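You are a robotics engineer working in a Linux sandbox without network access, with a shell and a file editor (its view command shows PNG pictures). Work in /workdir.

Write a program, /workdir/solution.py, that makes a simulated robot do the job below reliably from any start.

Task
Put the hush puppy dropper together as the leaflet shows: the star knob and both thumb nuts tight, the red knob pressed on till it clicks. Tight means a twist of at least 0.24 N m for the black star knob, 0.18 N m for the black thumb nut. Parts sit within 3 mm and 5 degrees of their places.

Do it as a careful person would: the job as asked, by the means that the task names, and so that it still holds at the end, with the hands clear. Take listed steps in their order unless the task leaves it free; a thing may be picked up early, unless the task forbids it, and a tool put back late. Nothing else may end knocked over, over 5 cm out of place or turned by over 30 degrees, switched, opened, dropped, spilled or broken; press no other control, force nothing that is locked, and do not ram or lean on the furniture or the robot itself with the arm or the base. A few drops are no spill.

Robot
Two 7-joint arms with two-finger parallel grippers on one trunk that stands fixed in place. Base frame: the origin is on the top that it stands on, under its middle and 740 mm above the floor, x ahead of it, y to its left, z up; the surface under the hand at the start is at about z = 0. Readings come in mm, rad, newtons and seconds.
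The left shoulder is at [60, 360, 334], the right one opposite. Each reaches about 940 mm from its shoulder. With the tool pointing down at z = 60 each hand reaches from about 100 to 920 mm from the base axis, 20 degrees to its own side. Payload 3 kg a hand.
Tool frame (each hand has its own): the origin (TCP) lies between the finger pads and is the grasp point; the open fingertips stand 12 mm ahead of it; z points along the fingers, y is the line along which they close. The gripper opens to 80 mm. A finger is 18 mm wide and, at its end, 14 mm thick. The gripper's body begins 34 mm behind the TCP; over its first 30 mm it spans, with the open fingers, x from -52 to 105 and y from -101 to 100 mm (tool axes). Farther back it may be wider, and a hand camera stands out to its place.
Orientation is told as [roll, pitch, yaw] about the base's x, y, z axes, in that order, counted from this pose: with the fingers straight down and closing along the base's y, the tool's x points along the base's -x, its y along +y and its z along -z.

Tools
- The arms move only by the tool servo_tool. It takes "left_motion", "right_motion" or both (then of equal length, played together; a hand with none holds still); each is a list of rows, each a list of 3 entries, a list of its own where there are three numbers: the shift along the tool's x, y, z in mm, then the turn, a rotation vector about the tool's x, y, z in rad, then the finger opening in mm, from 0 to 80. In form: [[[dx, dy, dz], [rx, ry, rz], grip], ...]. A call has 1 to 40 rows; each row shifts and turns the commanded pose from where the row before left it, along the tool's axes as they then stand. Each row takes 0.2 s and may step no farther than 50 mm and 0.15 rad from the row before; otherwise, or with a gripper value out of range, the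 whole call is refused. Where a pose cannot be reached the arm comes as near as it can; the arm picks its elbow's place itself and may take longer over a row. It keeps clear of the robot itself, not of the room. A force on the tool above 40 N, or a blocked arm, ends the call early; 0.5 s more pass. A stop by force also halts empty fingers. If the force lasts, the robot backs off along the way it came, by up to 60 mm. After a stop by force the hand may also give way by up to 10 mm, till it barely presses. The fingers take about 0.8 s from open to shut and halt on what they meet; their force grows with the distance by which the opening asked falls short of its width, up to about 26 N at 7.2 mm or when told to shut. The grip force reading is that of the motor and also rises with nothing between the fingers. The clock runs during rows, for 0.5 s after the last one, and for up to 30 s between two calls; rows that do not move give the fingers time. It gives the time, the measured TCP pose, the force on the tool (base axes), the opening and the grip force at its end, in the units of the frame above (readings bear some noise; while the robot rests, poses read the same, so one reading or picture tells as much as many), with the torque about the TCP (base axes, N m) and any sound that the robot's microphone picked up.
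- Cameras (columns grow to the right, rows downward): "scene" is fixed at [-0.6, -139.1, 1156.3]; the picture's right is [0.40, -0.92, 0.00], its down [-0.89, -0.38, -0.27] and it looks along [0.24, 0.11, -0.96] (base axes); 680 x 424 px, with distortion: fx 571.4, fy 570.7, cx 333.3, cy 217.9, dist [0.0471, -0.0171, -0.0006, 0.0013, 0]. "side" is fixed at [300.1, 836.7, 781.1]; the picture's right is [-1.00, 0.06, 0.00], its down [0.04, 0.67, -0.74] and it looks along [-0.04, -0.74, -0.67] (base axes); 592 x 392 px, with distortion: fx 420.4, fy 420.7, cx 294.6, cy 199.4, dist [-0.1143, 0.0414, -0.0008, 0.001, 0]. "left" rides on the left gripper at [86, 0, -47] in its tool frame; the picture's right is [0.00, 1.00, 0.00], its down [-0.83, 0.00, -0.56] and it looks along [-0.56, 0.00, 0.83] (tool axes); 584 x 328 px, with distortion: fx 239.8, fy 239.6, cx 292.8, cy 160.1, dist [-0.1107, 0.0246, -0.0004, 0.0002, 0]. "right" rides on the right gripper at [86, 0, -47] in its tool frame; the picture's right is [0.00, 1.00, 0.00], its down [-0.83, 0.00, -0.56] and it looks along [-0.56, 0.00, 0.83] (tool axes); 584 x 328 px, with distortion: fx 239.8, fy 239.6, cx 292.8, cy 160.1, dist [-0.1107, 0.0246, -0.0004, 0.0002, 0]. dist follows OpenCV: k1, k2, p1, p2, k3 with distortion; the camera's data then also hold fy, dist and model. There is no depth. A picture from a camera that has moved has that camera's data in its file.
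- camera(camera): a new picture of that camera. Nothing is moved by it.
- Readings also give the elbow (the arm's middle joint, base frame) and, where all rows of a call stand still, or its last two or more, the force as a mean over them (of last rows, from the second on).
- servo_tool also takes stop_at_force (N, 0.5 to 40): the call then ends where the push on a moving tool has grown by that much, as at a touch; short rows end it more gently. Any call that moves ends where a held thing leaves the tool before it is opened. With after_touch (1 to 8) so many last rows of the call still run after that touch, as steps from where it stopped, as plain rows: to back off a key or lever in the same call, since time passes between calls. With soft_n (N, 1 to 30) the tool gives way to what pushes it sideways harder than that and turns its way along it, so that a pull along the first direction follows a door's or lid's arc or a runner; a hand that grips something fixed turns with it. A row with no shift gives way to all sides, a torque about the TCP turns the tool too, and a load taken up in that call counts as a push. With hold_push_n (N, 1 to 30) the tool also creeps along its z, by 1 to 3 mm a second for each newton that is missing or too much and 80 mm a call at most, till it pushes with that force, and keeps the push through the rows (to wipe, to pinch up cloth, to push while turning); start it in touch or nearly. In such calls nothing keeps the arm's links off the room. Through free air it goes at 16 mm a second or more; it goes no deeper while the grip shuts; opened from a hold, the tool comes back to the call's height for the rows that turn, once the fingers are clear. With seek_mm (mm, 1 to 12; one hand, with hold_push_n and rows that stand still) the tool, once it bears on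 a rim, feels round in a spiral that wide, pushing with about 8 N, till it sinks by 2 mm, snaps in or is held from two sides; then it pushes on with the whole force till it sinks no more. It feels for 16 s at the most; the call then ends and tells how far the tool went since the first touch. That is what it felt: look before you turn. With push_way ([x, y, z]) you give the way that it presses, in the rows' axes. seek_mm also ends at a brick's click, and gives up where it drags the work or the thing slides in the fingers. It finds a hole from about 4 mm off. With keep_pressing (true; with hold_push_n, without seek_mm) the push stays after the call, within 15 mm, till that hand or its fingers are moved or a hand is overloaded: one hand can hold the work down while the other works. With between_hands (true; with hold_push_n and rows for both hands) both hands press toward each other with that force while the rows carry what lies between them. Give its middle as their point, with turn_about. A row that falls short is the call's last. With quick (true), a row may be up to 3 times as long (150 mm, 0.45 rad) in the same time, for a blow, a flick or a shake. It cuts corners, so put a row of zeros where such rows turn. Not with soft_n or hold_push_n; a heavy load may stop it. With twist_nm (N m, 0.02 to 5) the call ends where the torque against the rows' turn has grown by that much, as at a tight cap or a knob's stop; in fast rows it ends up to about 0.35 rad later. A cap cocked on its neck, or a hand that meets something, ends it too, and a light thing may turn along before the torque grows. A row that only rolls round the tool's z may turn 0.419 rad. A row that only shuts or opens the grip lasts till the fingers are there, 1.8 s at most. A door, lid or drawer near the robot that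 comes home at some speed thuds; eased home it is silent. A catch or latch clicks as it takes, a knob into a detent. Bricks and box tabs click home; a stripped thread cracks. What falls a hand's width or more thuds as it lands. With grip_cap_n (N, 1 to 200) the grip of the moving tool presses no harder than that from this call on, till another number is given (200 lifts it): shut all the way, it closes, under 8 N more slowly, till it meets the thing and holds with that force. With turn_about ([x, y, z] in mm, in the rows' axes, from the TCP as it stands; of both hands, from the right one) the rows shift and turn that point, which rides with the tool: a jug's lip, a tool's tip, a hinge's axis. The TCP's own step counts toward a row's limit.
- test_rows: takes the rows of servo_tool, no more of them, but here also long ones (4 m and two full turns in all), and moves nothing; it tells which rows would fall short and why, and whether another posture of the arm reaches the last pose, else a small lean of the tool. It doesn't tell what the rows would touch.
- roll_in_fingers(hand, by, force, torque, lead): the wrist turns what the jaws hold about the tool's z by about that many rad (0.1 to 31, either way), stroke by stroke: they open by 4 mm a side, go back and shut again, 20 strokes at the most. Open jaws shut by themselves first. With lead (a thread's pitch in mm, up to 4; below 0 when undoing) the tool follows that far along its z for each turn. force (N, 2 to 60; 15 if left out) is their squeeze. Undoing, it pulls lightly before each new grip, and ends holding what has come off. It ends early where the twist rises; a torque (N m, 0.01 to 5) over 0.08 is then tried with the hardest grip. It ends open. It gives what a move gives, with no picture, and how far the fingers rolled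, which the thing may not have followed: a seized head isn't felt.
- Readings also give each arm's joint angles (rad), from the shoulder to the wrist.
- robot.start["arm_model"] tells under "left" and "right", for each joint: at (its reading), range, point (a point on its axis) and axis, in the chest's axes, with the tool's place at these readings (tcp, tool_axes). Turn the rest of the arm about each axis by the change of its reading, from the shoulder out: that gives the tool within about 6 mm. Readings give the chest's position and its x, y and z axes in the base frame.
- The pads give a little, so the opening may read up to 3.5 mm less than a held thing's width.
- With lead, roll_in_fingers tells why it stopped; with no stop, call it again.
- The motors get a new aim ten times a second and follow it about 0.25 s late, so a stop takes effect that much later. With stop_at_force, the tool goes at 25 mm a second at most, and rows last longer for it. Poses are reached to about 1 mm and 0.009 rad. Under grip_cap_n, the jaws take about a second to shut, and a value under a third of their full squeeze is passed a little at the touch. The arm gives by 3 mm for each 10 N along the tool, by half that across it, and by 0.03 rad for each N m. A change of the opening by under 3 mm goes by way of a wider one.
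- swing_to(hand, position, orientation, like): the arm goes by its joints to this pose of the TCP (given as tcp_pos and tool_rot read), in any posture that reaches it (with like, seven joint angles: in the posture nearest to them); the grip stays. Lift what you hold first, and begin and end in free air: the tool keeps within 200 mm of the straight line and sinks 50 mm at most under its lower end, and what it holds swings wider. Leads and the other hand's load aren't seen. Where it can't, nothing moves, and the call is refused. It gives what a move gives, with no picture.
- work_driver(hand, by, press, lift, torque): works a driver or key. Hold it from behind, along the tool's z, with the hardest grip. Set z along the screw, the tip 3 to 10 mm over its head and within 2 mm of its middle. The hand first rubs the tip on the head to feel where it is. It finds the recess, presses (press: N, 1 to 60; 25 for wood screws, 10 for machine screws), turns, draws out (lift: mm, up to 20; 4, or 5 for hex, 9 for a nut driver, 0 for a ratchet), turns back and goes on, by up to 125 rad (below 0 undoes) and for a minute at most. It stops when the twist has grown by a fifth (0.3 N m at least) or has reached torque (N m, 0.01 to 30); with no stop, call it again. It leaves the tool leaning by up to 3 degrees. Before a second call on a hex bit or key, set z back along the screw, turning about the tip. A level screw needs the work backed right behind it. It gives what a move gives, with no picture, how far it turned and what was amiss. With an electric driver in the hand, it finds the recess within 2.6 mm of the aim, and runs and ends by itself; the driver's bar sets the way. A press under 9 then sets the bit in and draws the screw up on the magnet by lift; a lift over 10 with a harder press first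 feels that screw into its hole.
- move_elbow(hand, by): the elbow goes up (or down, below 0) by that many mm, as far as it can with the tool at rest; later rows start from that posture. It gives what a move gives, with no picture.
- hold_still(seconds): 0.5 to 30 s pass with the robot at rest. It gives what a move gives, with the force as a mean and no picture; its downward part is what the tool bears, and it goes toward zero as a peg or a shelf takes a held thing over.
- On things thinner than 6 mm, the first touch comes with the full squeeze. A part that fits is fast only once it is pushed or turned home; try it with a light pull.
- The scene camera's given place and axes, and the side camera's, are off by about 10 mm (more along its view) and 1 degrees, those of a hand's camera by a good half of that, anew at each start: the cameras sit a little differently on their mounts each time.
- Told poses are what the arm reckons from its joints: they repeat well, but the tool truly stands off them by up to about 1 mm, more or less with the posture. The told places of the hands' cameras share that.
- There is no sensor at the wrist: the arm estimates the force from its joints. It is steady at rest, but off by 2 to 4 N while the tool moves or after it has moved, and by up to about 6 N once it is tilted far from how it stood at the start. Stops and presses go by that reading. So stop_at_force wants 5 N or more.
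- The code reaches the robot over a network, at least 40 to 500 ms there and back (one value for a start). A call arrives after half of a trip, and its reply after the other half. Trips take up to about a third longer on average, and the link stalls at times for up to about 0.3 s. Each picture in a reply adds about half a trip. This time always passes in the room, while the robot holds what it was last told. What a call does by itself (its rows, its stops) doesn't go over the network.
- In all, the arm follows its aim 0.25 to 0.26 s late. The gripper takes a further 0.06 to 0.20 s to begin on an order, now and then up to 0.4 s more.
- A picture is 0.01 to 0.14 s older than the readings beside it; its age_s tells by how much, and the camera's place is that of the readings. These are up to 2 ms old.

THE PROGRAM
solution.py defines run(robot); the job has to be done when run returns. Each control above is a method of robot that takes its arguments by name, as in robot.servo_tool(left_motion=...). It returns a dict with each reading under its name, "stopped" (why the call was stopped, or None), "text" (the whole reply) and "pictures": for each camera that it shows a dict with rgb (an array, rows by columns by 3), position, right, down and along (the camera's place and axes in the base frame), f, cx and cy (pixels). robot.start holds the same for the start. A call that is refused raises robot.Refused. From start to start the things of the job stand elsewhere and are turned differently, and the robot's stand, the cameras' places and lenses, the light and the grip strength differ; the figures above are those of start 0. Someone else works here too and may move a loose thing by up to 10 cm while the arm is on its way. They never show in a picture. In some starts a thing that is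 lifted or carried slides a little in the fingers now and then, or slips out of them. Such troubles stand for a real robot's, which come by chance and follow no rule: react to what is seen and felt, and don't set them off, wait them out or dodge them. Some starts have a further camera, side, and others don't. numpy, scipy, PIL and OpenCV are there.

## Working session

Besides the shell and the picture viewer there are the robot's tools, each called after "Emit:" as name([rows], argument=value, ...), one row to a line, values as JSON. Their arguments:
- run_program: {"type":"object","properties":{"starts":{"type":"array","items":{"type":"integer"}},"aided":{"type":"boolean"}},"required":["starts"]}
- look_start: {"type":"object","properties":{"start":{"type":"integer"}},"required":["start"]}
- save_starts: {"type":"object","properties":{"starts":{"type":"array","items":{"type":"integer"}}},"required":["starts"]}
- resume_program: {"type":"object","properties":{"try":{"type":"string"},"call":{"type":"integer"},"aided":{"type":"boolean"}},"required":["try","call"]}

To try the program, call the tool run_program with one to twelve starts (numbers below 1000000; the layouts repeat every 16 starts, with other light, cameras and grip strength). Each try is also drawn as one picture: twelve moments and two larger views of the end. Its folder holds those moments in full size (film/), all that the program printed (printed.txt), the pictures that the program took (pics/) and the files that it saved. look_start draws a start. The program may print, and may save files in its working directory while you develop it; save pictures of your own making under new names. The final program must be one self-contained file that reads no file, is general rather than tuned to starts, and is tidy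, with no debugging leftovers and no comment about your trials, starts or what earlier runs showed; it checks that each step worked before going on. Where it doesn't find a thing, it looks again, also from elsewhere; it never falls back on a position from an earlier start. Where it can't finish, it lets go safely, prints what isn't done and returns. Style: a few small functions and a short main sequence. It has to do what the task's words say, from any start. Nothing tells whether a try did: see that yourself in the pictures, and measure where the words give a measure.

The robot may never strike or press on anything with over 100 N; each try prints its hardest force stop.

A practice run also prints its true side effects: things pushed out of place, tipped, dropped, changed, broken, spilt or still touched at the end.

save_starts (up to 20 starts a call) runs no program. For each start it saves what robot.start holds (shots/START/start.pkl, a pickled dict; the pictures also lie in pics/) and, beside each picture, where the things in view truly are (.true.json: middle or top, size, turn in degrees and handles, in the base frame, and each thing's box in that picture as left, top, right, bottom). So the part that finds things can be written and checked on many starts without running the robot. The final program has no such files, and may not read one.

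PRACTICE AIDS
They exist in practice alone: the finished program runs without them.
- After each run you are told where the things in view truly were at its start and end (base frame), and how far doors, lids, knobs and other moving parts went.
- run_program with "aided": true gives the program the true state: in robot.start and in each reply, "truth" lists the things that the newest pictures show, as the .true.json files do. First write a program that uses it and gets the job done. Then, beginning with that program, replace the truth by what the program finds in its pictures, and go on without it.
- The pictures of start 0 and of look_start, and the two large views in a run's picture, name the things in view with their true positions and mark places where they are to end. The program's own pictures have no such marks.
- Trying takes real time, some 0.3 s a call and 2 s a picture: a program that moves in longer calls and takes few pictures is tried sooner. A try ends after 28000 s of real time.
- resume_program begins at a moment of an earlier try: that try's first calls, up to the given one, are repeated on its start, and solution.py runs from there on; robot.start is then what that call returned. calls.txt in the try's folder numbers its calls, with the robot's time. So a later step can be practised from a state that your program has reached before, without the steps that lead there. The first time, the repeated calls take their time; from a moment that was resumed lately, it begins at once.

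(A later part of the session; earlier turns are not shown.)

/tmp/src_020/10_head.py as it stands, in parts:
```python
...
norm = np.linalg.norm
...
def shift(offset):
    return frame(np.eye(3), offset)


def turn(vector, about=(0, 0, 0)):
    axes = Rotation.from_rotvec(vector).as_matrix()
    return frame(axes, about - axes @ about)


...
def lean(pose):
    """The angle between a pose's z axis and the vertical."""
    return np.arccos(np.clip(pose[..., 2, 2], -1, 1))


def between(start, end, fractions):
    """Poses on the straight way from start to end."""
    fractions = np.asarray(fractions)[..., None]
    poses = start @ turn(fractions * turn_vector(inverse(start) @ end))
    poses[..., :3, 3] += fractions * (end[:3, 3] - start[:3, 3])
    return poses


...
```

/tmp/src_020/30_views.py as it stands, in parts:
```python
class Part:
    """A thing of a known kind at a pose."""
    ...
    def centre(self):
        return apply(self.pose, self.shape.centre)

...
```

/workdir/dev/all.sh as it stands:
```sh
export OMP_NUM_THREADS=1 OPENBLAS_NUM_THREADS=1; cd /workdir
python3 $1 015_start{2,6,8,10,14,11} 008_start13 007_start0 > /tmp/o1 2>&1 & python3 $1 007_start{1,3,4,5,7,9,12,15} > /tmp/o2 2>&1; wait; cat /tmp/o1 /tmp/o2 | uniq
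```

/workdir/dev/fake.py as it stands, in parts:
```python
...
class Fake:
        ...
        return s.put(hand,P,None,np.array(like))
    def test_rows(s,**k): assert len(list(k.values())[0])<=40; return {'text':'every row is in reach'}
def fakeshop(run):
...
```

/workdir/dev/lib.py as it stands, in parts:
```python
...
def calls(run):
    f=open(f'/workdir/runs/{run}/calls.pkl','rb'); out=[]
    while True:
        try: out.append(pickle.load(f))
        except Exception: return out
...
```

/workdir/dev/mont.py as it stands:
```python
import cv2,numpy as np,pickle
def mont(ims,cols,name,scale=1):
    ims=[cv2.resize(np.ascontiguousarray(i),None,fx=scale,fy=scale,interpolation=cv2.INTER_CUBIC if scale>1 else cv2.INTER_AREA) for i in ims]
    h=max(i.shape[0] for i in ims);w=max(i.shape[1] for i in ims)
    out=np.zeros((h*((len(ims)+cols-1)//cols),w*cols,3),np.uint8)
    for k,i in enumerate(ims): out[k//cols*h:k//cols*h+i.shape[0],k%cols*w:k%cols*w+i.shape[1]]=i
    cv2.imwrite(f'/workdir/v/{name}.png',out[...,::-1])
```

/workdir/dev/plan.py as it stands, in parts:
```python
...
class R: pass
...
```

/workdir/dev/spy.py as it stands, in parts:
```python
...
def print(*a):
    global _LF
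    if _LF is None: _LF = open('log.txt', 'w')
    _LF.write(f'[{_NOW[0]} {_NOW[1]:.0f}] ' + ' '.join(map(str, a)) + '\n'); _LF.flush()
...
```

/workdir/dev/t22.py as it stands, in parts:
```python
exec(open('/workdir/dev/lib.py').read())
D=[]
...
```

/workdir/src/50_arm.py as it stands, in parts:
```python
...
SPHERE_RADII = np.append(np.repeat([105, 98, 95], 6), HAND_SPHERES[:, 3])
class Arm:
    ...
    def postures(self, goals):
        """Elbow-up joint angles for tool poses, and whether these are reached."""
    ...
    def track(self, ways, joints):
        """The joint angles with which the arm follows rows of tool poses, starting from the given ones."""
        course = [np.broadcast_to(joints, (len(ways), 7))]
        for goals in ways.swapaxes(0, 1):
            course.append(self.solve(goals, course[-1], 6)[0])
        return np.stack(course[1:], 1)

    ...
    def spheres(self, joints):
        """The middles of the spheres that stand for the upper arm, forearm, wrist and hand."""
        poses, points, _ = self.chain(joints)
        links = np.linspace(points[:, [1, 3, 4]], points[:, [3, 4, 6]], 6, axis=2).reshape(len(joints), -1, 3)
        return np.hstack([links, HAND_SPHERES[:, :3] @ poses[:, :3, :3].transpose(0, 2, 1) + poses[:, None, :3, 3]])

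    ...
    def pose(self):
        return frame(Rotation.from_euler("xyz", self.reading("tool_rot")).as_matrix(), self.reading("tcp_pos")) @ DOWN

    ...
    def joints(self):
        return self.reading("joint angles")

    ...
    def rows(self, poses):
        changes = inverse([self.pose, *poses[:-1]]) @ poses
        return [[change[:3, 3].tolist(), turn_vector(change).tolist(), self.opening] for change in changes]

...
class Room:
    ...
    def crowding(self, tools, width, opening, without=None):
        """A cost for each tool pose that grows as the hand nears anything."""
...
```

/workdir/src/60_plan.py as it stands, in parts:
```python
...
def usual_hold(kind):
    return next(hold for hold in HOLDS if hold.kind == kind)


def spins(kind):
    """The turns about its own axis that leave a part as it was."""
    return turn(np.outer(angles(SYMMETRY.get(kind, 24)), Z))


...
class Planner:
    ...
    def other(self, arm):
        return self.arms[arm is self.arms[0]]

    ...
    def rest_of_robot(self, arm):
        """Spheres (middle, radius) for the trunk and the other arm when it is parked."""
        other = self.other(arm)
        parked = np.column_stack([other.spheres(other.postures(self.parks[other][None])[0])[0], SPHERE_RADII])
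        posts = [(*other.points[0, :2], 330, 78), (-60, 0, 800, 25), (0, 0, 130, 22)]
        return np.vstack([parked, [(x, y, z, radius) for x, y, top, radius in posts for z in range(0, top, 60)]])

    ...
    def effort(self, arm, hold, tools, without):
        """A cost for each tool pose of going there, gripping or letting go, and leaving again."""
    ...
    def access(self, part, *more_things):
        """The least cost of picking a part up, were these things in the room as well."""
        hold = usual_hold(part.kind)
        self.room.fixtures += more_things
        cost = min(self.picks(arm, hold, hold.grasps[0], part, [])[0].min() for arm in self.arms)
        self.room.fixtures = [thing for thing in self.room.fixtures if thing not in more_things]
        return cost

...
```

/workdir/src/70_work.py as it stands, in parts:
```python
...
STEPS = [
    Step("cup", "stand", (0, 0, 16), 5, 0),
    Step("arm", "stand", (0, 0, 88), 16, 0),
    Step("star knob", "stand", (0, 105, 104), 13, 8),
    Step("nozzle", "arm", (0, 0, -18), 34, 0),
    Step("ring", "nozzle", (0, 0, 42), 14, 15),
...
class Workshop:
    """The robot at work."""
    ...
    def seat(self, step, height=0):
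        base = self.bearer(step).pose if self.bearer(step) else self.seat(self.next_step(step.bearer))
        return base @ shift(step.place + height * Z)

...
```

```bash
cd /workdir && export OMP_NUM_THREADS=1 OPENBLAS_NUM_THREADS=1; cat > /tmp/t.py <<'E'
exec(open('/workdir/dev/lib.py').read())
import collections
for run in ['020_start%d'%i for i in (1,2,4,5,8,9,11,13,14,15)]:
    C=calls(run); c=collections.Counter()
    for i,(n,k,r) in enumerate(C):
        if n=='test_rows' and 'every row' not in r['text']:
            import re
            c[re.sub(r'[-\d.]+','#',r['text'])[:170]]+=1
            if run.endswith('t9') and i>1270: print(i,r['text'][:400])
    print(run,sum(c.values()))
E
python3 /tmp/t.py; cat dev/detail.py; python3 dev/detail.py 020_start9 10 | tail -20
```

```text
020_start1 2
020_start2 6
020_start4 2
020_start5 0
020_start8 3
1278 right hand would fall short: row 1 (row 1: the arm would meet the other arm; short by 32.0 mm and 0.0 rad; no clear posture reaches the last pose from here; it does with the tool turned by [0.244, 0.0, -0.07] rad about the base axes)
1282 right hand would fall short: row 1 (row 1: the arm would meet the robot's body; short by 26.0 mm and 0.0 rad; no clear posture reaches the last pose from here; it does with the tool turned by [-0.175, 0.192, 0.052] rad about the base axes)
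020_start9 6
020_start11 1
020_start13 1
020_start14 3
020_start15 0
NOFAKE=1
exec(open('/workdir/dev/fake.py').read())
def detail(run,n):
  w,f=fakeshop(run); pl=w.planner
  for step in STEPS[:n]:
    w.room.loose.remove(next(p for p in w.room.loose if p.kind==step.kind)); w.room.seated.append(Part(step.kind,w.seat(step)))
  part=next(p for p in w.room.loose if p.kind==STEPS[n].kind); print(part.centre,part.pose[:3,2])
  for hold in [h for h in HOLDS if h.kind==part.kind]:
    G,base=hold.grasps
    for arm in w.arms:
      pk,poses=pl.picks(arm,hold,G,part,[]); ok=np.argsort(pk)[:4]; rs,tg=pl.resting(arm,hold,G[ok],part,w.arms[1]); 
      for i,r,t in zip(ok,rs,tg):
        T=(poses[i]@G[i])[None]; print(hold.width,len(G),arm.side,'tilt %.0f'%np.degrees(np.pi-lean(G[i])),G[i,:3,3].round(),'z',T[0,:3,2].round(1),'x',T[0,:3,0].round(1),'pick %.1f (strain %.1f crowd %.1f) rest %.1f lean %.0f'%(pk[i],pl.strain(arm,T)[0],w.room.crowding(T,hold.width,hold.opening,part)[0],r,np.degrees(lean(t))))
detail(sys.argv[1],int(sys.argv[2]))
hopper missed
[187.38 302.25   7.54] [0. 0. 1.]Traceback (most recent call last):
  File "/workdir/dev/detail.py", line 14, in <module>
    detail(sys.argv[1],int(sys.argv[2]))
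    ~~~~~~^^^^^^^^^^^^^^^^^^^^^^^^^^^^^^
  File "/workdir/dev/detail.py", line 13, in detail
    T=(poses[i]@G[i])[None]; print(hold.width,len(G),arm.side,'tilt %.0f'%np.degrees(np.pi-lean(G[i])),G[i,:3,3].round(),'z',T[0,:3,2].round(1),'x',T[0,:3,0].round(1),'pick %.1f (strain %.1f crowd %.1f) rest %.1f lean %.0f'%(pk[i],pl.strain(arm,T)[0],w.room.crowding(T,hold.width,hold.opening,part)[0],r,np.degrees(lean(t))))
                                                                                                                                                                                                                                       ~~~~~~~~~^^^^^^^
  File "/workdir/src/60_plan.py", line 109, in strain
    costs = np.exp(-arm.spare_angles(joints) / 0.15).sum(1) + np.exp(3 - 5 * joints[:, 3]) + 0.3 * joints[:, 2] ** 2
                    ~~~~~~~~~~~~~~~~^^^^^^^^
  File "/workdir/src/50_arm.py", line 59, in spare_angles
    return np.minimum(joints - self.limits[0], self.limits[1] - joints)
                      ~~~~~~~^~~~~~~~~~~~~~~~
ValueError: operands could not be broadcast together with shapes (1,4,4) (7,) 
```

```bash
cd /workdir && export OMP_NUM_THREADS=1 OPENBLAS_NUM_THREADS=1; sed -i 's/pl.strain(arm,T)/pl.reaching(arm,T)/' dev/detail.py; cat > dev/t32.py <<'E'
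# access cost of every part at each stage of the assembly
NOFAKE=1
exec(open('/workdir/dev/fake.py').read())
for run in sys.argv[1:]:
    w,f=fakeshop(run); pl=w.planner; out={}
    for n,step in enumerate(STEPS[:7]):
        if n in (1,2,6):
            for p in w.room.loose:
                if norm((p.centre-w.room.seated[0].pose[:3,3])[:2])<260: out.setdefault(p,[]).append(pl.access(p))
        w.room.loose.remove(next(p for p in w.room.loose if p.kind==step.kind)); w.room.seated.append(Part(step.kind,w.seat(step)))
    print(run[9:],w.room.seated[0].pose[:2,3].round(),*[f"{p.kind} {p.centre[:2].round()} {np.round(v,1)};" for p,v in out.items() if max(v)>3.5 and p.kind!='ring'])
E
time bash dev/all.sh dev/t32.py
```

```text
2 [318. 198.]
6 [349. 205.] thumb nut [187. 285.] [2.2 4.2 5.9];
8 [216. 104.]
10 [318. 210.] arm [133. 200.] [15.1];
14 [340. 210.] bridge [310. -35.] [inf inf 0.2]; thumb nut [208. 274.] [1.7 1.8 inf];
11 [339. 146.] bridge [310. -85.] [inf inf 0.2];
13 [333. 170.] red knob [432.  62.] [8.9 inf inf];
0 [268.  33.] bridge [ 260. -185.] [9.5 9.5 0.7]; arm [171. 223.] [inf]; thumb nut [88. 94.] [4.8 4.8 1.2];
1 [346. 215.]
3 [345. 200.]
4 [339. 195.] red knob [139.  80.] [inf inf 0.5]; thumb nut [318. 102.] [0.3 inf inf];
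5 [357.  77.] bridge [ 311. -135.] [6.  6.  0.2]; arm [333. 273.] [inf];
7 [346. 188.]
9 [351. 209.] thumb nut [187. 303.] [6.6 6.6 7.7];
12 [215.   1.] bridge [ 310. -235.] [8.4 8.4 1. ];
15 [345. -18.] bridge [ 310. -235.] [8.3 8.3 0.9];
real	4m12.684s
user	7m45.490s
sys	0m1.932s
```

```bash
cd /workdir && export OMP_NUM_THREADS=1 OPENBLAS_NUM_THREADS=1; (python3 dev/detail.py 007_start9 10 | tail -9 &  cat > /tmp/t.py <<'E'
NOFAKE=1
exec(open('/workdir/dev/fake.py').read())
# compare own clearance with the robot's verdicts
for run in sorted(os.listdir('/workdir/runs')):
    if not os.path.exists(f'/workdir/runs/{run}/calls.pkl') or run<'014': continue
    C=calls(run); r=R(); r.start=C[0][2]
    if 'arm_model' not in r.start: continue
    w=Workshop(r); pl=w.planner
    for i,(n,k,r) in enumerate(C):
        w.arms[0].readings.update(r)
        if n=='test_rows' and 'would meet' in r['text']:
            h=list(k)[0][:-7]; a=w.arms[h=='right']; rows=k[h+'_motion']
            if len(rows)>1: continue
            G=a.pose@shift(rows[0][0])@turn(rows[0][1]); import re; short=float(re.search(r'short by ([\d.]+)',r['text'])[1]); L=norm(rows[0][0])
            q=a.track(between(a.pose,G,np.linspace(0,max(1-short/max(L,1),0),5))[None],a.joints)[0,-1]
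            o=pl.other(a); rob=pl.rest_of_robot(a).copy(); rob[:23,:3]=o.spheres(o.joints[None])[0]
            D=cdist(a.spheres(q[None])[0],rob[:,:3])-rob[:,3]-SPHERE_RADII[:,None]; u,v=np.unravel_index(D.argmin(),D.shape)
            print(run,i,h,re.search(r'meet the (\w+)',r['text'])[1],'L %.0f short %.0f spare %.0f'%(L,short,D.min()),'own',u,'other',v,rob[v].round(),G[:3,3].round())
E
python3 /tmp/t.py; wait)
```

```text
015_start10 65 right other L 238 short 237 spare 6 own 21 other 0 [ 60. 360. 334. 105.] [129. 198.  12.]
015_start10 82 right other L 271 short 271 spare 20 own 20 other 0 [ 60. 360. 334. 105.] [130. 198.  14.]
015_start10 85 right other L 260 short 249 spare 12 own 20 other 1 [ 48. 344. 396. 105.] [105. 185.  94.]
015_start10 92 right other L 84 short 9 spare -15 own 20 other 26 [ 60. 360. 180.  78.] [158. 200. 136.]
015_start10 100 right robot L 105 short 105 spare -14 own 20 other 26 [ 60. 360. 180.  78.] [105. 185.  13.]
015_start10 117 right robot L 106 short 106 spare -15 own 21 other 26 [ 60. 360. 180.  78.] [104. 185.  13.]
015_start11 57 right other L 120 short 56 spare 15 own 18 other 0 [ 60. 360. 334. 105.] [258. 371. 120.]
015_start11 114 left other L 120 short 10 spare 5 own 18 other 0 [  60. -360.  334.  105.] [  69. -164.  145.]
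015_start14 58 right other L 84 short 34 spare 10 own 17 other 0 [ 60. 360. 334. 105.] [245. 375. 218.]
015_start14 66 right other L 178 short 176 spare 47 own 16 other 0 [ 60. 360. 334. 105.] [303. 376.  21.]
015_start14 83 right other L 179 short 179 spare 8 own 22 other 0 [ 60. 360. 334. 105.] [304. 375.  21.]
015_start14 93 right other L 85 short 43 spare 56 own 14 other 0 [ 60. 360. 334. 105.] [273. 375. 119.]
015_start2 58 right other L 85 short 11 spare 31 own 11 other 0 [ 60. 360. 334. 105.] [296. 365. 119.]
016_start10 5 left robot L 221 short 32 spare 35 own 11 other 36 [-60.   0. 420.  25.] [ 89. -11. 189.]
016_start10 11 left robot L 431 short 80 spare 78 own 11 other 0 [  60. -360.  334.  105.] [ 359. -368.   36.]
016_start10 15 left robot L 355 short 58 spare 45 own 22 other 25 [  60. -360.  120.   78.] [ 277. -264.   15.]
016_start10 18 left other L 425 short 101 spare 4 own 22 other 25 [  60. -360.  120.   78.] [ 259. -364.   37.]
016_start10 21 left robot L 368 short 18 spare -12 own 17 other 25 [  60. -360.  120.   78.] [ 171. -265.   32.]
016_start10 26 left robot L 304 short 22 spare -8 own 10 other 37 [-60.   0. 480.  25.] [  60. -184.  255.]
016_start10 28 left other L 228 short 4 spare 15 own 20 other 0 [  60. -360.  334.  105.] [ 115. -129.  228.]
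016_start10 31 left other L 371 short 129 spare -32 own 18 other 20 [ 340. -315.  505.   62.] [ 337. -368.  250.]
016_start10 33 left robot L 364 short 4 spare 6 own 20 other 25 [  60. -360.  120.   78.] [ 108. -209.   24.]
016_start10 34 left other L 430 short 38 spare 42 own 5 other 37 [-60.   0. 480.  25.] [ 291. -363.   21.]
016_start10 41 left other L 415 short 84 spare 13 own 17 other 26 [  60. -360.  180.   78.] [  44. -224.   14.]
016_start10 42 left robot L 299 short 37 spare -4 own 11 other 36 [-60.   0. 420.  25.] [  28. -109.  196.]
016_start10 45 left other L 195 short 11 spare -41 own 11 other 20 [ 340. -315.  505.   62.] [ 285. -186.  298.]
016_start10 48 left robot L 441 short 98 spare 10 own 18 other 27 [  60. -360.  240.   78.] [ 290. -377.   24.]
016_start10 51 left other L 436 short 88 spare 50 own 11 other 0 [  60. -360.  334.  105.] [ 310. -375.   29.]
016_start10 52 left other L 369 short 55 spare 25 own 11 other 20 [ 340. -315.  505.   62.] [ 324. -349.  135.]
016_start10 53 left robot L 379 short 10 spare -13 own 17 other 25 [  60. -360.  120.   78.] [ 185. -271.   13.]
016_start10 55 left robot L 377 short 74 spare 7 own 20 other 45 [  0.   0. 120.  22.] [  31. -117.   15.]
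016_start10 59 left robot L 355 short 13 spare -5 own 20 other 25 [  60. -360.  120.   78.] [ 195. -263.   37.]
016_start10 71 left robot L 271 short 38 spare 5 own 22 other 33 [-60.   0. 240.  25.] [ 65. -88. 150.]
016_start10 73 left robot L 187 short 28 spare 103 own 22 other 45 [  0.   0. 120.  22.] [163. 123. 216.]
016_start10 75 left other L 206 short 12 spare 7 own 21 other 0 [  60. -360.  334.  105.] [ 139. -125.  273.]
016_start10 79 left robot L 257 short 31 spare 60 own 20 other 45 [  0.   0. 120.  22.] [171. -35.  31.]
016_start10 84 left robot L 302 short 11 spare -12 own 10 other 37 [-60.   0. 480.  25.] [  36. -144.  257.]
016_start10 92 left robot L 309 short 110 spare 63 own 22 other 45 [  0.   0. 120.  22.] [ 140. -125.   18.]
016_start10 95 left robot L 283 short 74 spare 74 own 11 other 0 [  60. -360.  334.  105.] [ 287. -178.   31.]
016_start10 98 left robot L 343 short 51 spare 58 own 11 other 20 [ 340. -315.  505.   62.] [ 348. -308.  107.]
016_start10 104 left robot L 371 short 61 spare -2 own 20 other 25 [  60. -360.  120.   78.] [  62. -189.   39.]
016_start10 108 left other L 304 short 14 spare 22 own 21 other 0 [  60. -360.  334.  105.] [  36. -146.  263.]
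016_start10 111 left robot L 330 short 9 spare -50 own 8 other 35 [-60.   0. 360.  25.] [ 160. -210.   40.]
016_start10 117 left other L 387 short 14 spare -2 own 17 other 25 [  60. -360.  120.   78.] [  59. -196.   20.]
016_start10 119 left robot L 311 short 115 spare 22 own 22 other 45 [  0.   0. 120.  22.] [108. -60.  14.]
016_start10 122 left robot L 426 short 46 spare -15 own 17 other 25 [  60. -360.  120.   78.] [ 194. -342.   21.]
016_start10 151 left robot L 324 short 57 spare 10 own 11 other 36 [-60.   0. 420.  25.] [ 53. 204. 202.]
016_start10 163 left robot L 365 short 25 spare -15 own 22 other 25 [  60. -360.  120.   78.] [ 112. -210.   19.]
016_start10 167 left robot L 320 short 46 spare 7 own 11 other 35 [-60.   0. 360.  25.] [  29. -125.  138.]
016_start10 175 left other L 278 short 36 spare 18 own 20 other 0 [  60. -360.  334.  105.] [  58. -126.  297.]
016_start10 188 left robot L 263 short 29 spare 74 own 20 other 45 [  0.   0. 120.  22.] [ 187. -105.   37.]
016_start10 192 left robot L 224 short 15 spare -7 own 18 other 20 [ 340. -315.  505.   62.] [ 335. -215.  299.]
016_start10 197 left robot L 284 short 4 spare -2 own 21 other 26 [  60. -360.  180.   78.] [ 121. -167.  108.]
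016_start10 208 left other L 395 short 66 spare 2 own 18 other 20 [ 340. -315.  505.   62.] [ 352. -385.  184.]
016_start10 212 left robot L 239 short 56 spare 65 own 22 other 0 [  60. -360.  334.  105.] [ 158. -151.  134.]
016_start10 224 left robot L 316 short 25 spare 11 own 18 other 26 [  60. -360.  180.   78.] [ 117. -149.   40.]
016_start10 230 left robot L 391 short 92 spare 49 own 22 other 25 [  60. -360.  120.   78.] [ 304. -318.   23.]
016_start10 235 left other L 428 short 97 spare 6 own 22 other 25 [  60. -360.  120.   78.] [ 250. -352.   14.]
016_start10 241 left robot L 338 short 30 spare -1 own 20 other 25 [  60. -360.  120.   78.] [ 182. -231.   35.]
016_start10 243 left other L 252 short 26 spare -18 own 11 other 20 [ 340. -315.  505.   62.] [ 281. -250.  246.]
016_start10 245 left other L 262 short 14 spare -31 own 18 other 20 [ 340. -315.  505.   62.] [ 222. -248.  277.]
016_start10 251 left robot L 444 short 91 spare -11 own 22 other 25 [  60. -360.  120.   78.] [ 251. -380.   26.]
016_start10 252 left other L 337 short 112 spare -37 own 18 other 20 [ 340. -315.  505.   62.] [ 377. -327.  271.]
016_start10 256 left other L 413 short 49 spare -42 own 18 other 22 [ 260. -385.  500.   68.] [ 233. -406.  230.]
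016_start10 259 left other L 290 short 49 spare -45 own 18 other 20 [ 340. -315.  505.   62.] [ 349. -284.  275.]
016_start10 266 left robot L 146 short 26 spare 81 own 22 other 0 [  60. -360.  334.  105.] [ 216. -109.  205.]
016_start10 269 left robot L 231 short 61 spare 58 own 22 other 0 [  60. -360.  334.  105.] [ 120. -131.  191.]
016_start10 271 left other L 262 short 15 spare -14 own 18 other 20 [ 340. -315.  505.   62.] [ 310. -260.  225.]
016_start10 276 left robot L 247 short 54 spare 52 own 22 other 45 [  0.   0. 120.  22.] [108. -33.  99.]
016_start10 278 left robot L 373 short 31 spare 6 own 21 other 25 [  60. -360.  120.   78.] [  57. -163.   19.]
016_start10 284 left other L 277 short 48 spare -52 own 18 other 20 [ 340. -315.  505.   62.] [ 335. -270.  298.]
016_start10 285 left robot L 275 short 65 spare 64 own 22 other 45 [  0.   0. 120.  22.] [ 195. -141.   39.]
016_start10 286 left other L 314 short 75 spare 31 own 18 other 0 [  60. -360.  334.  105.] [ 54. -94.  80.]
016_start10 288 left robot L 222 short 37 spare 99 own 11 other 20 [ 340. -315.  505.   62.] [ 293. -188.  133.]
016_start10 299 left other L 248 short 13 spare 12 own 21 other 0 [  60. -360.  334.  105.] [  93. -127.  294.]
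016_start10 301 left robot L 309 short 71 spare 54 own 20 other 45 [  0.   0. 120.  22.] [ 125. -133.   33.]
016_start10 302 left robot L 312 short 36 spare 2 own 11 other 35 [-60.   0. 360.  25.] [  32. -118.  145.]
016_start10 313 left robot L 148 short 34 spare 19 own 10 other 37 [-60.   0. 480.  25.] [156.  12. 277.]
016_start10 314 left robot L 266 short 38 spare 100 own 5 other 39 [-60.   0. 600.  25.] [ 282. -138.   24.]
016_start10 327 left other L 437 short 155 spare 10 own 22 other 26 [  60. -360.  180.   78.] [ 231. -368.   27.]
016_start10 337 left other L 367 short 126 spare 46 own 22 other 25 [  60. -360.  120.   78.] [  56. -144.   17.]
016_start10 342 left robot L 187 short 9 spare 70 own 10 other 38 [-60.   0. 540.  25.] [135.  86. 268.]
016_start10 343 left robot L 331 short 80 spare 36 own 22 other 25 [  60. -360.  120.   78.] [ 177. -198.   17.]
016_start10 349 left robot L 293 short 59 spare 38 own 20 other 45 [  0.   0. 120.  22.] [118. -56.  27.]
016_start10 353 left robot L 261 short 107 spare 29 own 22 other 45 [  0.   0. 120.  22.] [129. -60.  63.]
016_start10 357 left other L 269 short 25 spare -30 own 18 other 20 [ 340. -315.  505.   62.] [ 323. -267.  246.]
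016_start10 359 left other L 297 short 49 spare 13 own 20 other 0 [  60. -360.  334.  105.] [  45. -144.  207.]
016_start10 361 left robot L 382 short 23 spare 20 own 5 other 38 [-60.   0. 540.  25.] [ 374. -372.  213.]
016_start10 367 left robot L 341 short 101 spare 18 own 20 other 45 [  0.   0. 120.  22.] [ 51. -91.  37.]
016_start10 368 left robot L 399 short 8 spare -12 own 22 other 25 [  60. -360.  120.   78.] [ 262. -328.   26.]
016_start10 372 left robot L 297 short 9 spare 22 own 20 other 45 [  0.   0. 120.  22.] [137. -95.  21.]
016_start10 378 left robot L 391 short 11 spare -16 own 22 other 25 [  60. -360.  120.   78.] [ 225. -312.   29.]
016_start10 383 left robot L 281 short 22 spare 9 own 18 other 25 [  60. -360.  120.   78.] [ 243. -144.   15.]
016_start10 385 left robot L 180 short 51 spare 77 own 22 other 45 [  0.   0. 120.  22.] [ 200. -106.  147.]
016_start10 393 left robot L 250 short 74 spare 40 own 22 other 45 [  0.   0. 120.  22.] [181. -26.  32.]
016_start10 396 left robot L 330 short 9 spare -1 own 21 other 25 [  60. -360.  120.   78.] [ 221. -240.   38.]
016_start10 398 left other L 443 short 25 spare -17 own 11 other 0 [  60. -360.  334.  105.] [ 249. -374.   20.]
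016_start10 401 left robot L 416 short 20 spare -4 own 21 other 25 [  60. -360.  120.   78.] [ 259. -346.   25.]
016_start10 402 left robot L 395 short 23 spare -12 own 22 other 25 [  60. -360.  120.   78.] [ 247. -326.   35.]
016_start10 403 left robot L 366 short 5 spare 7 own 10 other 34 [-60.   0. 300.  25.] [  38. -110.   20.]
016_start10 404 left robot L 344 short 41 spare 3 own 20 other 25 [  60. -360.  120.   78.] [ 139. -194.   16.]
016_start10 405 left robot L 391 short 38 spare -13 own 17 other 25 [  60. -360.  120.   78.] [ 170. -287.   19.]
016_start10 406 left robot L 342 short 77 spare 25 own 20 other 45 [  0.   0. 120.  22.] [  65. -147.   49.]
016_start10 412 left other L 257 short 62 spare 12 own 10 other 37 [-60.   0. 480.  25.] [ 55. -40. 188.]
016_start10 421 left robot L 287 short 94 spare 81 own 22 other 45 [  0.   0. 120.  22.] [ 197. -152.   30.]
016_start10 422 left other L 245 short 23 spare 12 own 21 other 0 [  60. -360.  334.  105.] [ 159. -193.  295.]
016_start10 426 left robot L 239 short 63 spare 50 own 22 other 0 [  60. -360.  334.  105.] [ 150. -163.  163.]
016_start10 427 left other L 406 short 90 spare -1 own 21 other 26 [  60. -360.  180.   78.] [ 239. -362.   80.]
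016_start10 432 left robot L 293 short 43 spare 58 own 22 other 25 [  60. -360.  120.   78.] [ 258. -199.   39.]
016_start10 442 left other L 409 short 120 spare -36 own 18 other 20 [ 340. -315.  505.   62.] [ 329. -407.  250.]
016_start10 443 left robot L 155 short 16 spare 80 own 18 other 20 [ 340. -315.  505.   62.] [ 299. -148.  207.]
016_start10 445 left other L 179 short 38 spare -9 own 11 other 20 [ 340. -315.  505.   62.] [ 296. -176.  226.]
016_start10 449 left other L 323 short 56 spare 34 own 22 other 25 [  60. -360.  120.   78.] [ 113. -132.   23.]
016_start10 454 left robot L 384 short 59 spare 0 own 21 other 25 [  60. -360.  120.   78.] [  49. -183.   25.]
016_start10 466 left robot L 234 short 34 spare 59 own 11 other 35 [-60.   0. 360.  25.] [108. -75. 142.]
016_start10 467 left other L 315 short 61 spare -48 own 18 other 20 [ 340. -315.  505.   62.] [ 289. -312.  283.]
016_start10 471 left robot L 273 short 31 spare 78 own 5 other 39 [-60.   0. 600.  25.] [ 246. -127.   15.]
016_start10 474 left robot L 356 short 78 spare 18 own 20 other 45 [  0.   0. 120.  22.] [ 28. -80.  35.]
016_start10 476 left robot L 277 short 6 spare 6 own 18 other 26 [  60. -360.  180.   78.] [ 274. -169.   33.]
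016_start10 479 left robot L 318 short 68 spare 43 own 20 other 45 [  0.   0. 120.  22.] [ 107. -138.   40.]
016_start10 482 left robot L 230 short 57 spare 59 own 22 other 34 [-60.   0. 300.  25.] [ 71. -13. 254.]
016_start10 494 left robot L 139 short 28 spare 48 own 18 other 20 [ 340. -315.  505.   62.] [ 237. -114.  295.]
016_start10 498 left other L 451 short 82 spare 20 own 22 other 25 [  60. -360.  120.   78.] [ 274. -388.   23.]
016_start10 499 left robot L 358 short 96 spare 22 own 22 other 26 [  60. -360.  180.   78.] [ 106. -210.   36.]
016_start10 500 left robot L 364 short 43 spare 2 own 21 other 25 [  60. -360.  120.   78.] [ 186. -263.   28.]
016_start10 502 left other L 275 short 74 spare -17 own 18 other 20 [ 340. -315.  505.   62.] [ 283. -273.  245.]
016_start10 503 left other L 430 short 36 spare -17 own 21 other 27 [  60. -360.  240.   78.] [ 244. -410.  138.]
016_start10 505 left robot L 334 short 28 spare -0 own 20 other 25 [  60. -360.  120.   78.] [ 164. -205.   25.]
016_start10 516 left robot L 366 short 23 spare -9 own 22 other 25 [  60. -360.  120.   78.] [ 248. -282.   24.]
016_start10 518 left other L 256 short 8 spare -37 own 18 other 20 [ 340. -315.  505.   62.] [ 299. -255.  259.]
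016_start10 519 left other L 463 short 134 spare -16 own 22 other 26 [  60. -360.  180.   78.] [ 229. -399.   28.]
016_start10 520 left robot L 235 short 38 spare 15 own 11 other 37 [-60.   0. 480.  25.] [ 71. -24. 288.]
016_start10 522 left robot L 252 short 11 spare 66 own 18 other 20 [ 340. -315.  505.   62.] [ 308. -228.  144.]
016_start10 523 left robot L 315 short 70 spare 26 own 20 other 45 [  0.   0. 120.  22.] [ 95. -86.  28.]
016_start10 526 left robot L 406 short 7 spare -18 own 17 other 26 [  60. -360.  180.   78.] [ 211. -346.   59.]
016_start10 527 left robot L 270 short 16 spare 10 own 11 other 37 [-60.   0. 480.  25.] [  57. -115.  246.]
< truncated lines 137-255 >
...rt11 298 right other L 281 short 4 spare 22 own 20 other 1 [ 48. 344. 396. 105.] [200. 257. 299.]
016_start11 299 right robot L 332 short 70 spare 43 own 21 other 45 [  0.   0. 120.  22.] [103. 153.  32.]
016_start11 307 right other L 351 short 91 spare 62 own 22 other 25 [ 60. 360. 120.  78.] [308. 277.  35.]
016_start11 311 right robot L 366 short 17 spare -3 own 21 other 25 [ 60. 360. 120.  78.] [167. 245.  13.]
016_start11 313 right other L 456 short 90 spare -5 own 22 other 25 [ 60. 360. 120.  78.] [262. 401.  35.]
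016_start11 314 right robot L 327 short 17 spare -4 own 22 other 25 [ 60. 360. 120.  78.] [198. 207.  18.]
016_start11 321 right robot L 175 short 16 spare 39 own 11 other 36 [-60.   0. 420.  25.] [131. -24. 214.]
016_start11 327 right robot L 265 short 6 spare 14 own 11 other 35 [-60.   0. 360.  25.] [ 73. 123. 191.]
016_start11 330 right robot L 385 short 18 spare -14 own 17 other 25 [ 60. 360. 120.  78.] [ 81. 214.  17.]
016_start11 334 right robot L 374 short 44 spare 4 own 20 other 25 [ 60. 360. 120.  78.] [197. 284.  29.]
016_start11 339 right robot L 371 short 26 spare 4 own 9 other 35 [-60.   0. 360.  25.] [ 74. 181.  18.]
016_start11 343 right robot L 338 short 90 spare 23 own 21 other 45 [  0.   0. 120.  22.] [ 76. 104.  19.]
016_start11 358 right robot L 367 short 30 spare 7 own 20 other 25 [ 60. 360. 120.  78.] [166. 267.  37.]
016_start11 360 right other L 436 short 155 spare 25 own 22 other 26 [ 60. 360. 180.  78.] [256. 368.  21.]
016_start11 361 right other L 460 short 110 spare 24 own 18 other 0 [ 60. 360. 334. 105.] [238. 403.  38.]
016_start11 365 right robot L 378 short 25 spare -19 own 22 other 25 [ 60. 360. 120.  78.] [146. 253.  16.]
016_start11 366 right other L 423 short 106 spare 19 own 22 other 0 [ 60. 360. 334. 105.] [287. 415. 168.]
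016_start11 370 right robot L 323 short 16 spare 16 own 21 other 45 [  0.   0. 120.  22.] [111. 119.  17.]
016_start11 375 right other L 408 short 146 spare 25 own 22 other 26 [ 60. 360. 180.  78.] [236. 331.  19.]
016_start11 376 right robot L 245 short 20 spare 74 own 22 other 44 [ 0.  0. 60. 22.] [187.   9.  33.]
016_start11 377 right robot L 253 short 8 spare 114 own 22 other 25 [ 60. 360. 120.  78.] [250. 136.  42.]
016_start11 378 right other L 324 short 58 spare 12 own 22 other 25 [ 60. 360. 120.  78.] [173. 217.  47.]
016_start11 381 right other L 410 short 73 spare 13 own 17 other 26 [ 60. 360. 180.  78.] [206. 331.  27.]
016_start11 383 right robot L 450 short 27 spare -19 own 22 other 24 [ 60. 360.  60.  78.] [235. 377.  14.]
016_start11 384 right other L 386 short 30 spare 18 own 17 other 26 [ 60. 360. 180.  78.] [233. 329.  60.]
016_start11 390 right other L 255 short 23 spare 7 own 20 other 0 [ 60. 360. 334. 105.] [229. 243. 278.]
016_start11 397 right other L 385 short 124 spare 54 own 22 other 26 [ 60. 360. 180.  78.] [300. 344.  76.]
016_start11 401 right other L 451 short 79 spare -9 own 22 other 25 [ 60. 360. 120.  78.] [268. 393.  32.]
016_start11 406 right other L 337 short 20 spare 6 own 21 other 24 [ 60. 360.  60.  78.] [139. 192.  26.]
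016_start11 407 right other L 335 short 55 spare -24 own 11 other 2 [ 37. 327. 458. 105.] [276. 333. 284.]
016_start11 408 right other L 343 short 114 spare 38 own 22 other 25 [ 60. 360. 120.  78.] [204. 235.  20.]
016_start11 411 right robot L 448 short 58 spare -14 own 22 other 25 [ 60. 360. 120.  78.] [265. 382.  17.]
016_start11 412 right other L 345 short 39 spare 16 own 18 other 0 [ 60. 360. 334. 105.] [191. 270.  66.]
016_start11 415 right robot L 223 short 20 spare 54 own 22 other 45 [  0.   0. 120.  22.] [183.  27.  63.]
016_start11 419 right robot L 228 short 70 spare 28 own 10 other 35 [-60.   0. 360.  25.] [143. 121. 139.]
016_start11 423 right other L 461 short 187 spare 4 own 22 other 26 [ 60. 360. 180.  78.] [223. 405.  44.]
016_start11 427 right robot L 371 short 36 spare -14 own 11 other 33 [-60.   0. 240.  25.] [ 43. 149.  30.]
016_start11 435 right robot L 375 short 38 spare -1 own 20 other 25 [ 60. 360. 120.  78.] [ 56. 174.  26.]
016_start11 438 right robot L 327 short 37 spare 21 own 22 other 25 [ 60. 360. 120.  78.] [137. 163.  19.]
016_start11 441 right other L 407 short 102 spare 24 own 20 other 26 [ 60. 360. 180.  78.] [225. 335.  33.]
016_start11 443 right other L 167 short 6 spare -4 own 18 other 2 [ 37. 327. 458. 105.] [202. 131. 283.]
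016_start11 449 right robot L 317 short 75 spare 42 own 22 other 26 [ 60. 360. 180.  78.] [107. 175.  69.]
016_start11 450 right robot L 327 short 23 spare -2 own 20 other 25 [ 60. 360. 120.  78.] [131. 184.  40.]
016_start11 451 right robot L 238 short 36 spare 121 own 22 other 26 [ 60. 360. 180.  78.] [332. 178.  95.]
016_start11 455 right robot L 333 short 70 spare 90 own 5 other 38 [-60.   0. 540.  25.] [323. 253.  34.]
016_start11 456 right robot L 331 short 34 spare 6 own 22 other 32 [-60.   0. 180.  25.] [ 31. 141. 122.]
016_start11 468 right other L 235 short 10 spare 12 own 21 other 0 [ 60. 360. 334. 105.] [112. 141. 245.]
016_start11 475 right robot L 319 short 16 spare 0 own 20 other 25 [ 60. 360. 120.  78.] [154. 185.  37.]
016_start11 479 right robot L 190 short 17 spare 60 own 11 other 36 [-60.   0. 420.  25.] [131.  64. 193.]
016_start11 489 right robot L 354 short 81 spare 34 own 22 other 0 [ 60. 360. 334. 105.] [322. 353. 249.]
016_start11 490 right robot L 227 short 55 spare 52 own 10 other 37 [-60.   0. 480.  25.] [ 98. 102. 251.]
016_start11 495 right robot L 115 short 16 spare 96 own 22 other 0 [ 60. 360. 334. 105.] [245.  94. 213.]
016_start11 497 right robot L 370 short 101 spare 13 own 21 other 45 [  0.   0. 120.  22.] [ 49. 137.  16.]
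016_start11 498 right robot L 216 short 24 spare 40 own 10 other 37 [-60.   0. 480.  25.] [108.  97. 266.]
016_start11 499 right robot L 210 short 8 spare 37 own 22 other 27 [ 60. 360. 240.  78.] [224. 171. 155.]
016_start11 500 right other L 204 short 18 spare 47 own 18 other 0 [ 60. 360. 334. 105.] [160.  76. 123.]
016_start11 503 right other L 337 short 11 spare -5 own 21 other 26 [ 60. 360. 180.  78.] [233. 306. 126.]
016_start11 510 right robot L 308 short 23 spare 16 own 21 other 45 [  0.   0. 120.  22.] [109. 117.  39.]
016_start11 513 right other L 410 short 98 spare 59 own 22 other 25 [ 60. 360. 120.  78.] [313. 345.  28.]
016_start11 514 right other L 340 short 146 spare 45 own 18 other 0 [ 60. 360. 334. 105.] [250. 257.  33.]
016_start11 518 right robot L 294 short 103 spare 23 own 22 other 45 [  0.   0. 120.  22.] [118.  59.  27.]
016_start11 520 right robot L 329 short 86 spare 54 own 21 other 45 [  0.   0. 120.  22.] [108. 153.  32.]
016_start11 521 right robot L 364 short 117 spare 42 own 21 other 45 [  0.   0. 120.  22.] [ 64. 164.  28.]
016_start11 524 right robot L 329 short 16 spare 0 own 20 other 25 [ 60. 360. 120.  78.] [153. 188.  24.]
016_start11 533 right robot L 342 short 63 spare 8 own 22 other 44 [ 0.  0. 60. 22.] [ 96. 165.  32.]
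016_start11 535 right other L 291 short 16 spare 3 own 22 other 25 [ 60. 360. 120.  78.] [223. 220.  76.]
016_start11 536 right robot L 302 short 105 spare 37 own 22 other 0 [ 60. 360. 334. 105.] [ 45. 160. 252.]
016_start11 544 right other L 296 short 15 spare -1 own 20 other 27 [ 60. 360. 240.  78.] [167. 243. 148.]
016_start11 546 right other L 427 short 55 spare 17 own 17 other 26 [ 60. 360. 180.  78.] [237. 369.  44.]
016_start11 547 right other L 376 short 59 spare 11 own 20 other 27 [ 60. 360. 240.  78.] [269. 364. 161.]
016_start11 549 right other L 370 short 7 spare 59 own 5 other 37 [-60.   0. 480.  25.] [313. 283.  12.]
016_start11 550 right robot L 197 short 42 spare 52 own 22 other 1 [ 48. 344. 396. 105.] [140. 113. 266.]
016_start11 563 right robot L 380 short 83 spare -23 own 22 other 45 [  0.   0. 120.  22.] [ 38. 165.  30.]
016_start11 569 right robot L 351 short 46 spare 8 own 22 other 25 [ 60. 360. 120.  78.] [103. 183.  26.]
016_start11 570 right other L 328 short 22 spare 28 own 20 other 45 [  0.   0. 120.  22.] [ 53. 113.  67.]
016_start11 572 right robot L 359 short 36 spare -11 own 22 other 25 [ 60. 360. 120.  78.] [236. 276.  31.]
016_start11 575 right robot L 341 short 45 spare 19 own 22 other 25 [ 60. 360. 120.  78.] [129. 187.  22.]
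016_start11 577 right robot L 347 short 36 spare -1 own 20 other 25 [ 60. 360. 120.  78.] [208. 249.  27.]
016_start11 583 right robot L 215 short 25 spare 29 own 11 other 37 [-60.   0. 480.  25.] [ 98.  65. 276.]
016_start11 584 right robot L 401 short 183 spare 125 own 5 other 40 [-60.   0. 660.  25.] [ 297. -338.   34.]
016_start11 601 right robot L 255 short 28 spare 12 own 22 other 34 [-60.   0. 300.  25.] [ 55. -64. 265.]
016_start11 605 right robot L 293 short 52 spare 9 own 22 other 33 [-60.   0. 240.  25.] [ 34.  86. 166.]
016_start11 607 right other L 316 short 77 spare 50 own 22 other 27 [ 60. 360. 240.  78.] [310. 301. 154.]
016_start11 610 right other L 326 short 28 spare 12 own 22 other 25 [ 60. 360. 120.  78.] [182. 210.  31.]
016_start11 611 right other L 330 short 91 spare 31 own 22 other 0 [ 60. 360. 334. 105.] [285. 320. 175.]
016_start11 613 right robot L 165 short 48 spare 74 own 10 other 37 [-60.   0. 480.  25.] [193. 123. 229.]
016_start11 614 right robot L 328 short 52 spare -7 own 22 other 26 [ 60. 360. 180.  78.] [151. 221.  59.]
016_start11 615 right robot L 295 short 60 spare -10 own 10 other 36 [-60.   0. 420.  25.] [ 63.  92. 101.]
016_start11 617 right robot L 350 short 10 spare -6 own 22 other 24 [ 60. 360.  60.  78.] [237. 255.  19.]
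016_start11 619 right other L 441 short 161 spare 41 own 22 other 26 [ 60. 360. 180.  78.] [280. 372.  14.]
016_start11 620 right other L 235 short 27 spare 10 own 21 other 0 [ 60. 360. 334. 105.] [116. 143. 226.]
016_start11 621 right robot L 359 short 34 spare -12 own 22 other 25 [ 60. 360. 120.  78.] [117. 198.  13.]
016_start11 624 right robot L 288 short 39 spare 108 own 22 other 0 [ 60. 360. 334. 105.] [364. 263. 151.]
016_start11 629 right robot L 279 short 67 spare 41 own 21 other 45 [  0.   0. 120.  22.] [78. 74. 99.]
016_start11 634 right robot L 325 short 15 spare 7 own 21 other 24 [ 60. 360.  60.  78.] [139. 155.  14.]
016_start11 635 right robot L 443 short 74 spare -6 own 22 other 25 [ 60. 360. 120.  78.] [245. 374.  20.]
016_start11 640 right other L 418 short 163 spare 42 own 22 other 27 [ 60. 360. 240.  78.] [287. 395. 115.]
016_start11 641 right robot L 184 short 38 spare 35 own 22 other 0 [ 60. 360. 334. 105.] [207. 158. 256.]
016_start11 644 right other L 370 short 27 spare 42 own 14 other 0 [ 60. 360. 334. 105.] [293. 348. 124.]
016_start11 645 right other L 368 short 126 spare 35 own 22 other 27 [ 60. 360. 240.  78.] [263. 338. 109.]
016_start11 646 right robot L 475 short 20 spare -27 own 11 other 26 [ 60. 360. 180.  78.] [259. 410.  13.]
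016_start11 650 right other L 279 short 27 spare -2 own 18 other 2 [ 37. 327. 458. 105.] [ 83. 174. 246.]
016_start11 661 right robot L 343 short 91 spare 49 own 22 other 26 [ 60. 360. 180.  78.] [ 91. 172.  40.]
016_start11 665 right robot L 388 short 29 spare 21 own 5 other 37 [-60.   0. 480.  25.] [320. 320.  31.]
016_start11 667 right robot L 322 short 152 spare 23 own 22 other 45 [  0.   0. 120.  22.] [ 96. 113.  28.]
016_start11 672 right robot L 376 short 148 spare 54 own 22 other 45 [  0.   0. 120.  22.] [ 39. 168.  39.]
016_start11 675 right other L 323 short 70 spare 45 own 18 other 0 [ 60. 360. 334. 105.] [212. 209.  20.]
016_start11 677 right robot L 289 short 60 spare 69 own 21 other 45 [  0.   0. 120.  22.] [155. 128.  36.]
016_start11 684 right robot L 354 short 11 spare 3 own 20 other 25 [ 60. 360. 120.  78.] [ 64. 156.  37.]
016_start11 689 right robot L 231 short 10 spare -15 own 20 other 34 [-60.   0. 300.  25.] [ 71. -13. 236.]
016_start11 697 right other L 411 short 79 spare -13 own 22 other 25 [ 60. 360. 120.  78.] [231. 329.  13.]
016_start11 701 right other L 335 short 138 spare 50 own 18 other 0 [ 60. 360. 334. 105.] [320. 268.  50.]
017_start10 94 right other L 100 short 27 spare 23 own 18 other 0 [ 60. 360. 334. 105.] [266. 249. 123.]
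017_start10 150 right other L 99 short 6 spare 16 own 21 other 0 [ 60. 360. 334. 105.] [265. 263. 190.]
017_start10 351 right other L 63 short 31 spare 46 own 11 other 0 [ 60. 360. 334. 105.] [326. 428. 172.]
017_start3 94 right other L 100 short 48 spare 37 own 18 other 0 [ 60. 360. 334. 105.] [297. 249. 120.]
017_start3 95 right other L 71 short 12 spare 21 own 18 other 0 [ 60. 360. 334. 105.] [248. 199. 120.]
017_start6 91 right other L 47 short 9 spare 46 own 18 other 0 [ 60. 360. 334. 105.] [302. 212.  97.]
017_start6 107 right other L 100 short 53 spare 44 own 18 other 0 [ 60. 360. 334. 105.] [310. 255. 119.]
017_start6 108 right other L 71 short 28 spare 34 own 18 other 0 [ 60. 360. 334. 105.] [257. 208. 119.]
017_start6 689 right other L 85 short 31 spare 7 own 18 other 0 [ 60. 360. 334. 105.] [159. 217. 112.]
020_start1 156 right other L 100 short 14 spare 30 own 18 other 0 [ 60. 360. 334. 105.] [290. 251. 124.]
020_start1 174 right other L 84 short 42 spare 30 own 15 other 0 [ 60. 360. 334. 105.] [213. 393. 119.]
020_start11 159 right other L 100 short 3 spare 40 own 18 other 0 [ 60. 360. 334. 105.] [294. 196. 120.]
020_start13 156 right other L 101 short 28 spare 40 own 18 other 0 [ 60. 360. 334. 105.] [295. 223. 124.]
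020_start14 153 right other L 71 short 12 spare 26 own 18 other 0 [ 60. 360. 334. 105.] [248. 203. 123.]
020_start14 171 right other L 85 short 49 spare 35 own 18 other 0 [ 60. 360. 334. 105.] [245. 375. 119.]
020_start14 185 right other L 63 short 35 spare 30 own 20 other 26 [ 60. 360. 180.  78.] [266. 375. 120.]
020_start2 135 right other L 63 short 21 spare 26 own 11 other 0 [ 60. 360. 334. 105.] [ 78. 103.  97.]
020_start2 801 right other L 63 short 8 spare 7 own 20 other 26 [ 60. 360. 180.  78.] [182. 216. 112.]
020_start4 156 right other L 100 short 46 spare 41 own 18 other 0 [ 60. 360. 334. 105.] [303. 251. 123.]
020_start4 157 right other L 71 short 22 spare 34 own 18 other 0 [ 60. 360. 334. 105.] [253. 201. 123.]
020_start8 214 right other L 99 short 5 spare 25 own 21 other 0 [ 60. 360. 334. 105.] [168. 153. 196.]
020_start8 269 right other L 52 short 13 spare 13 own 20 other 0 [ 60. 360. 334. 105.] [130. 152. 226.]
020_start8 283 right other L 63 short 25 spare 14 own 20 other 0 [ 60. 360. 334. 105.] [129. 161. 231.]
020_start9 156 right other L 100 short 45 spare 40 own 18 other 0 [ 60. 360. 334. 105.] [309. 259. 123.]
020_start9 157 right other L 71 short 25 spare 34 own 18 other 0 [ 60. 360. 334. 105.] [258. 210. 123.]
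020_start9 181 right other L 84 short 32 spare 33 own 11 other 0 [ 60. 360. 334. 105.] [333. 384. 117.]
020_start9 1268 right other L 63 short 31 spare 6 own 17 other 26 [ 60. 360. 180.  78.] [211. 362. 110.]
020_start9 1278 right other L 63 short 32 spare 5 own 17 other 26 [ 60. 360. 180.  78.] [210. 362. 109.]
020_start9 1282 right robot L 80 short 26 spare -3 own 17 other 25 [ 60. 360. 120.  78.] [186. 303.  14.]
```

```bash
cd /workdir && export OMP_NUM_THREADS=1 OPENBLAS_NUM_THREADS=1; cat > /tmp/t.py <<'E'
NOFAKE=1
exec(open('/workdir/dev/fake.py').read())
w,f=fakeshop('007_start9'); pl=w.planner
part=min((p for p in w.room.loose if p.kind=='thumb nut'),key=lambda p:norm(p.centre-(187,303,7))); hold=usual_hold(part.kind); G,base=hold.grasps
for n in (0,6):
  for step in STEPS[:n]:
    w.room.loose.remove(next(p for p in w.room.loose if p.kind==step.kind)); w.room.seated.append(Part(step.kind,w.seat(step)))
  for arm in w.arms:
    T=(part.pose@spins(part.kind)@G[:,None]); c=pl.effort(arm,hold,T,part); seen=set()
    for k in np.argsort(c.ravel())[:60]:
        i,j=np.unravel_index(k,c.shape); t=T[i,j]; key=(round(np.degrees(np.pi-lean(t))),)
        if key in seen or not c[i,j]<100 or len(seen)>3: continue
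        seen.add(key); q=arm.postures(t[None])[0]; rob=pl.rest_of_robot(arm); D=cdist(arm.spheres(q)[0],rob[:,:3])-rob[:,3]-SPHERE_RADII[:,None]
        print(n,arm.side,key,'z',t[:3,2].round(1),'x',t[:3,0].round(1),'cost %.1f spare %.0f'%(c[i,j],D.min()),np.unravel_index(D.argmin(),D.shape)[0],'crowd %.1f'%w.room.crowding(t[None],hold.width,hold.opening,part)[0],q[0].round(1))
E
python3 /tmp/t.py | head -20
```

```text
0 right (15,) z [-0.2  0.1 -1. ] x [ 0.9 -0.3 -0.3] cost 6.6 spare -6 17 crowd 0.2 [ 1.2  0.9  0.1  1.7  0.3  0.7 -1.8]
0 right (30,) z [-0.4 -0.2 -0.9] x [-0.8 -0.4  0.5] cost 15.1 spare -23 22 crowd 0.2 [1.2 1.1 0.1 1.1 0.3 1.3 0.6]
6 right (15,) z [-0.3  0.  -1. ] x [ 1.  -0.  -0.3] cost 7.7 spare -7 17 crowd 0.3 [ 1.3  0.9  0.1  1.6  0.3  0.8 -2. ]
6 right (30,) z [-0.4 -0.2 -0.9] x [-0.8 -0.4  0.5] cost 17.1 spare -24 22 crowd 1.1 [1.2 1.1 0.1 1.2 0.3 1.3 0.6]
```

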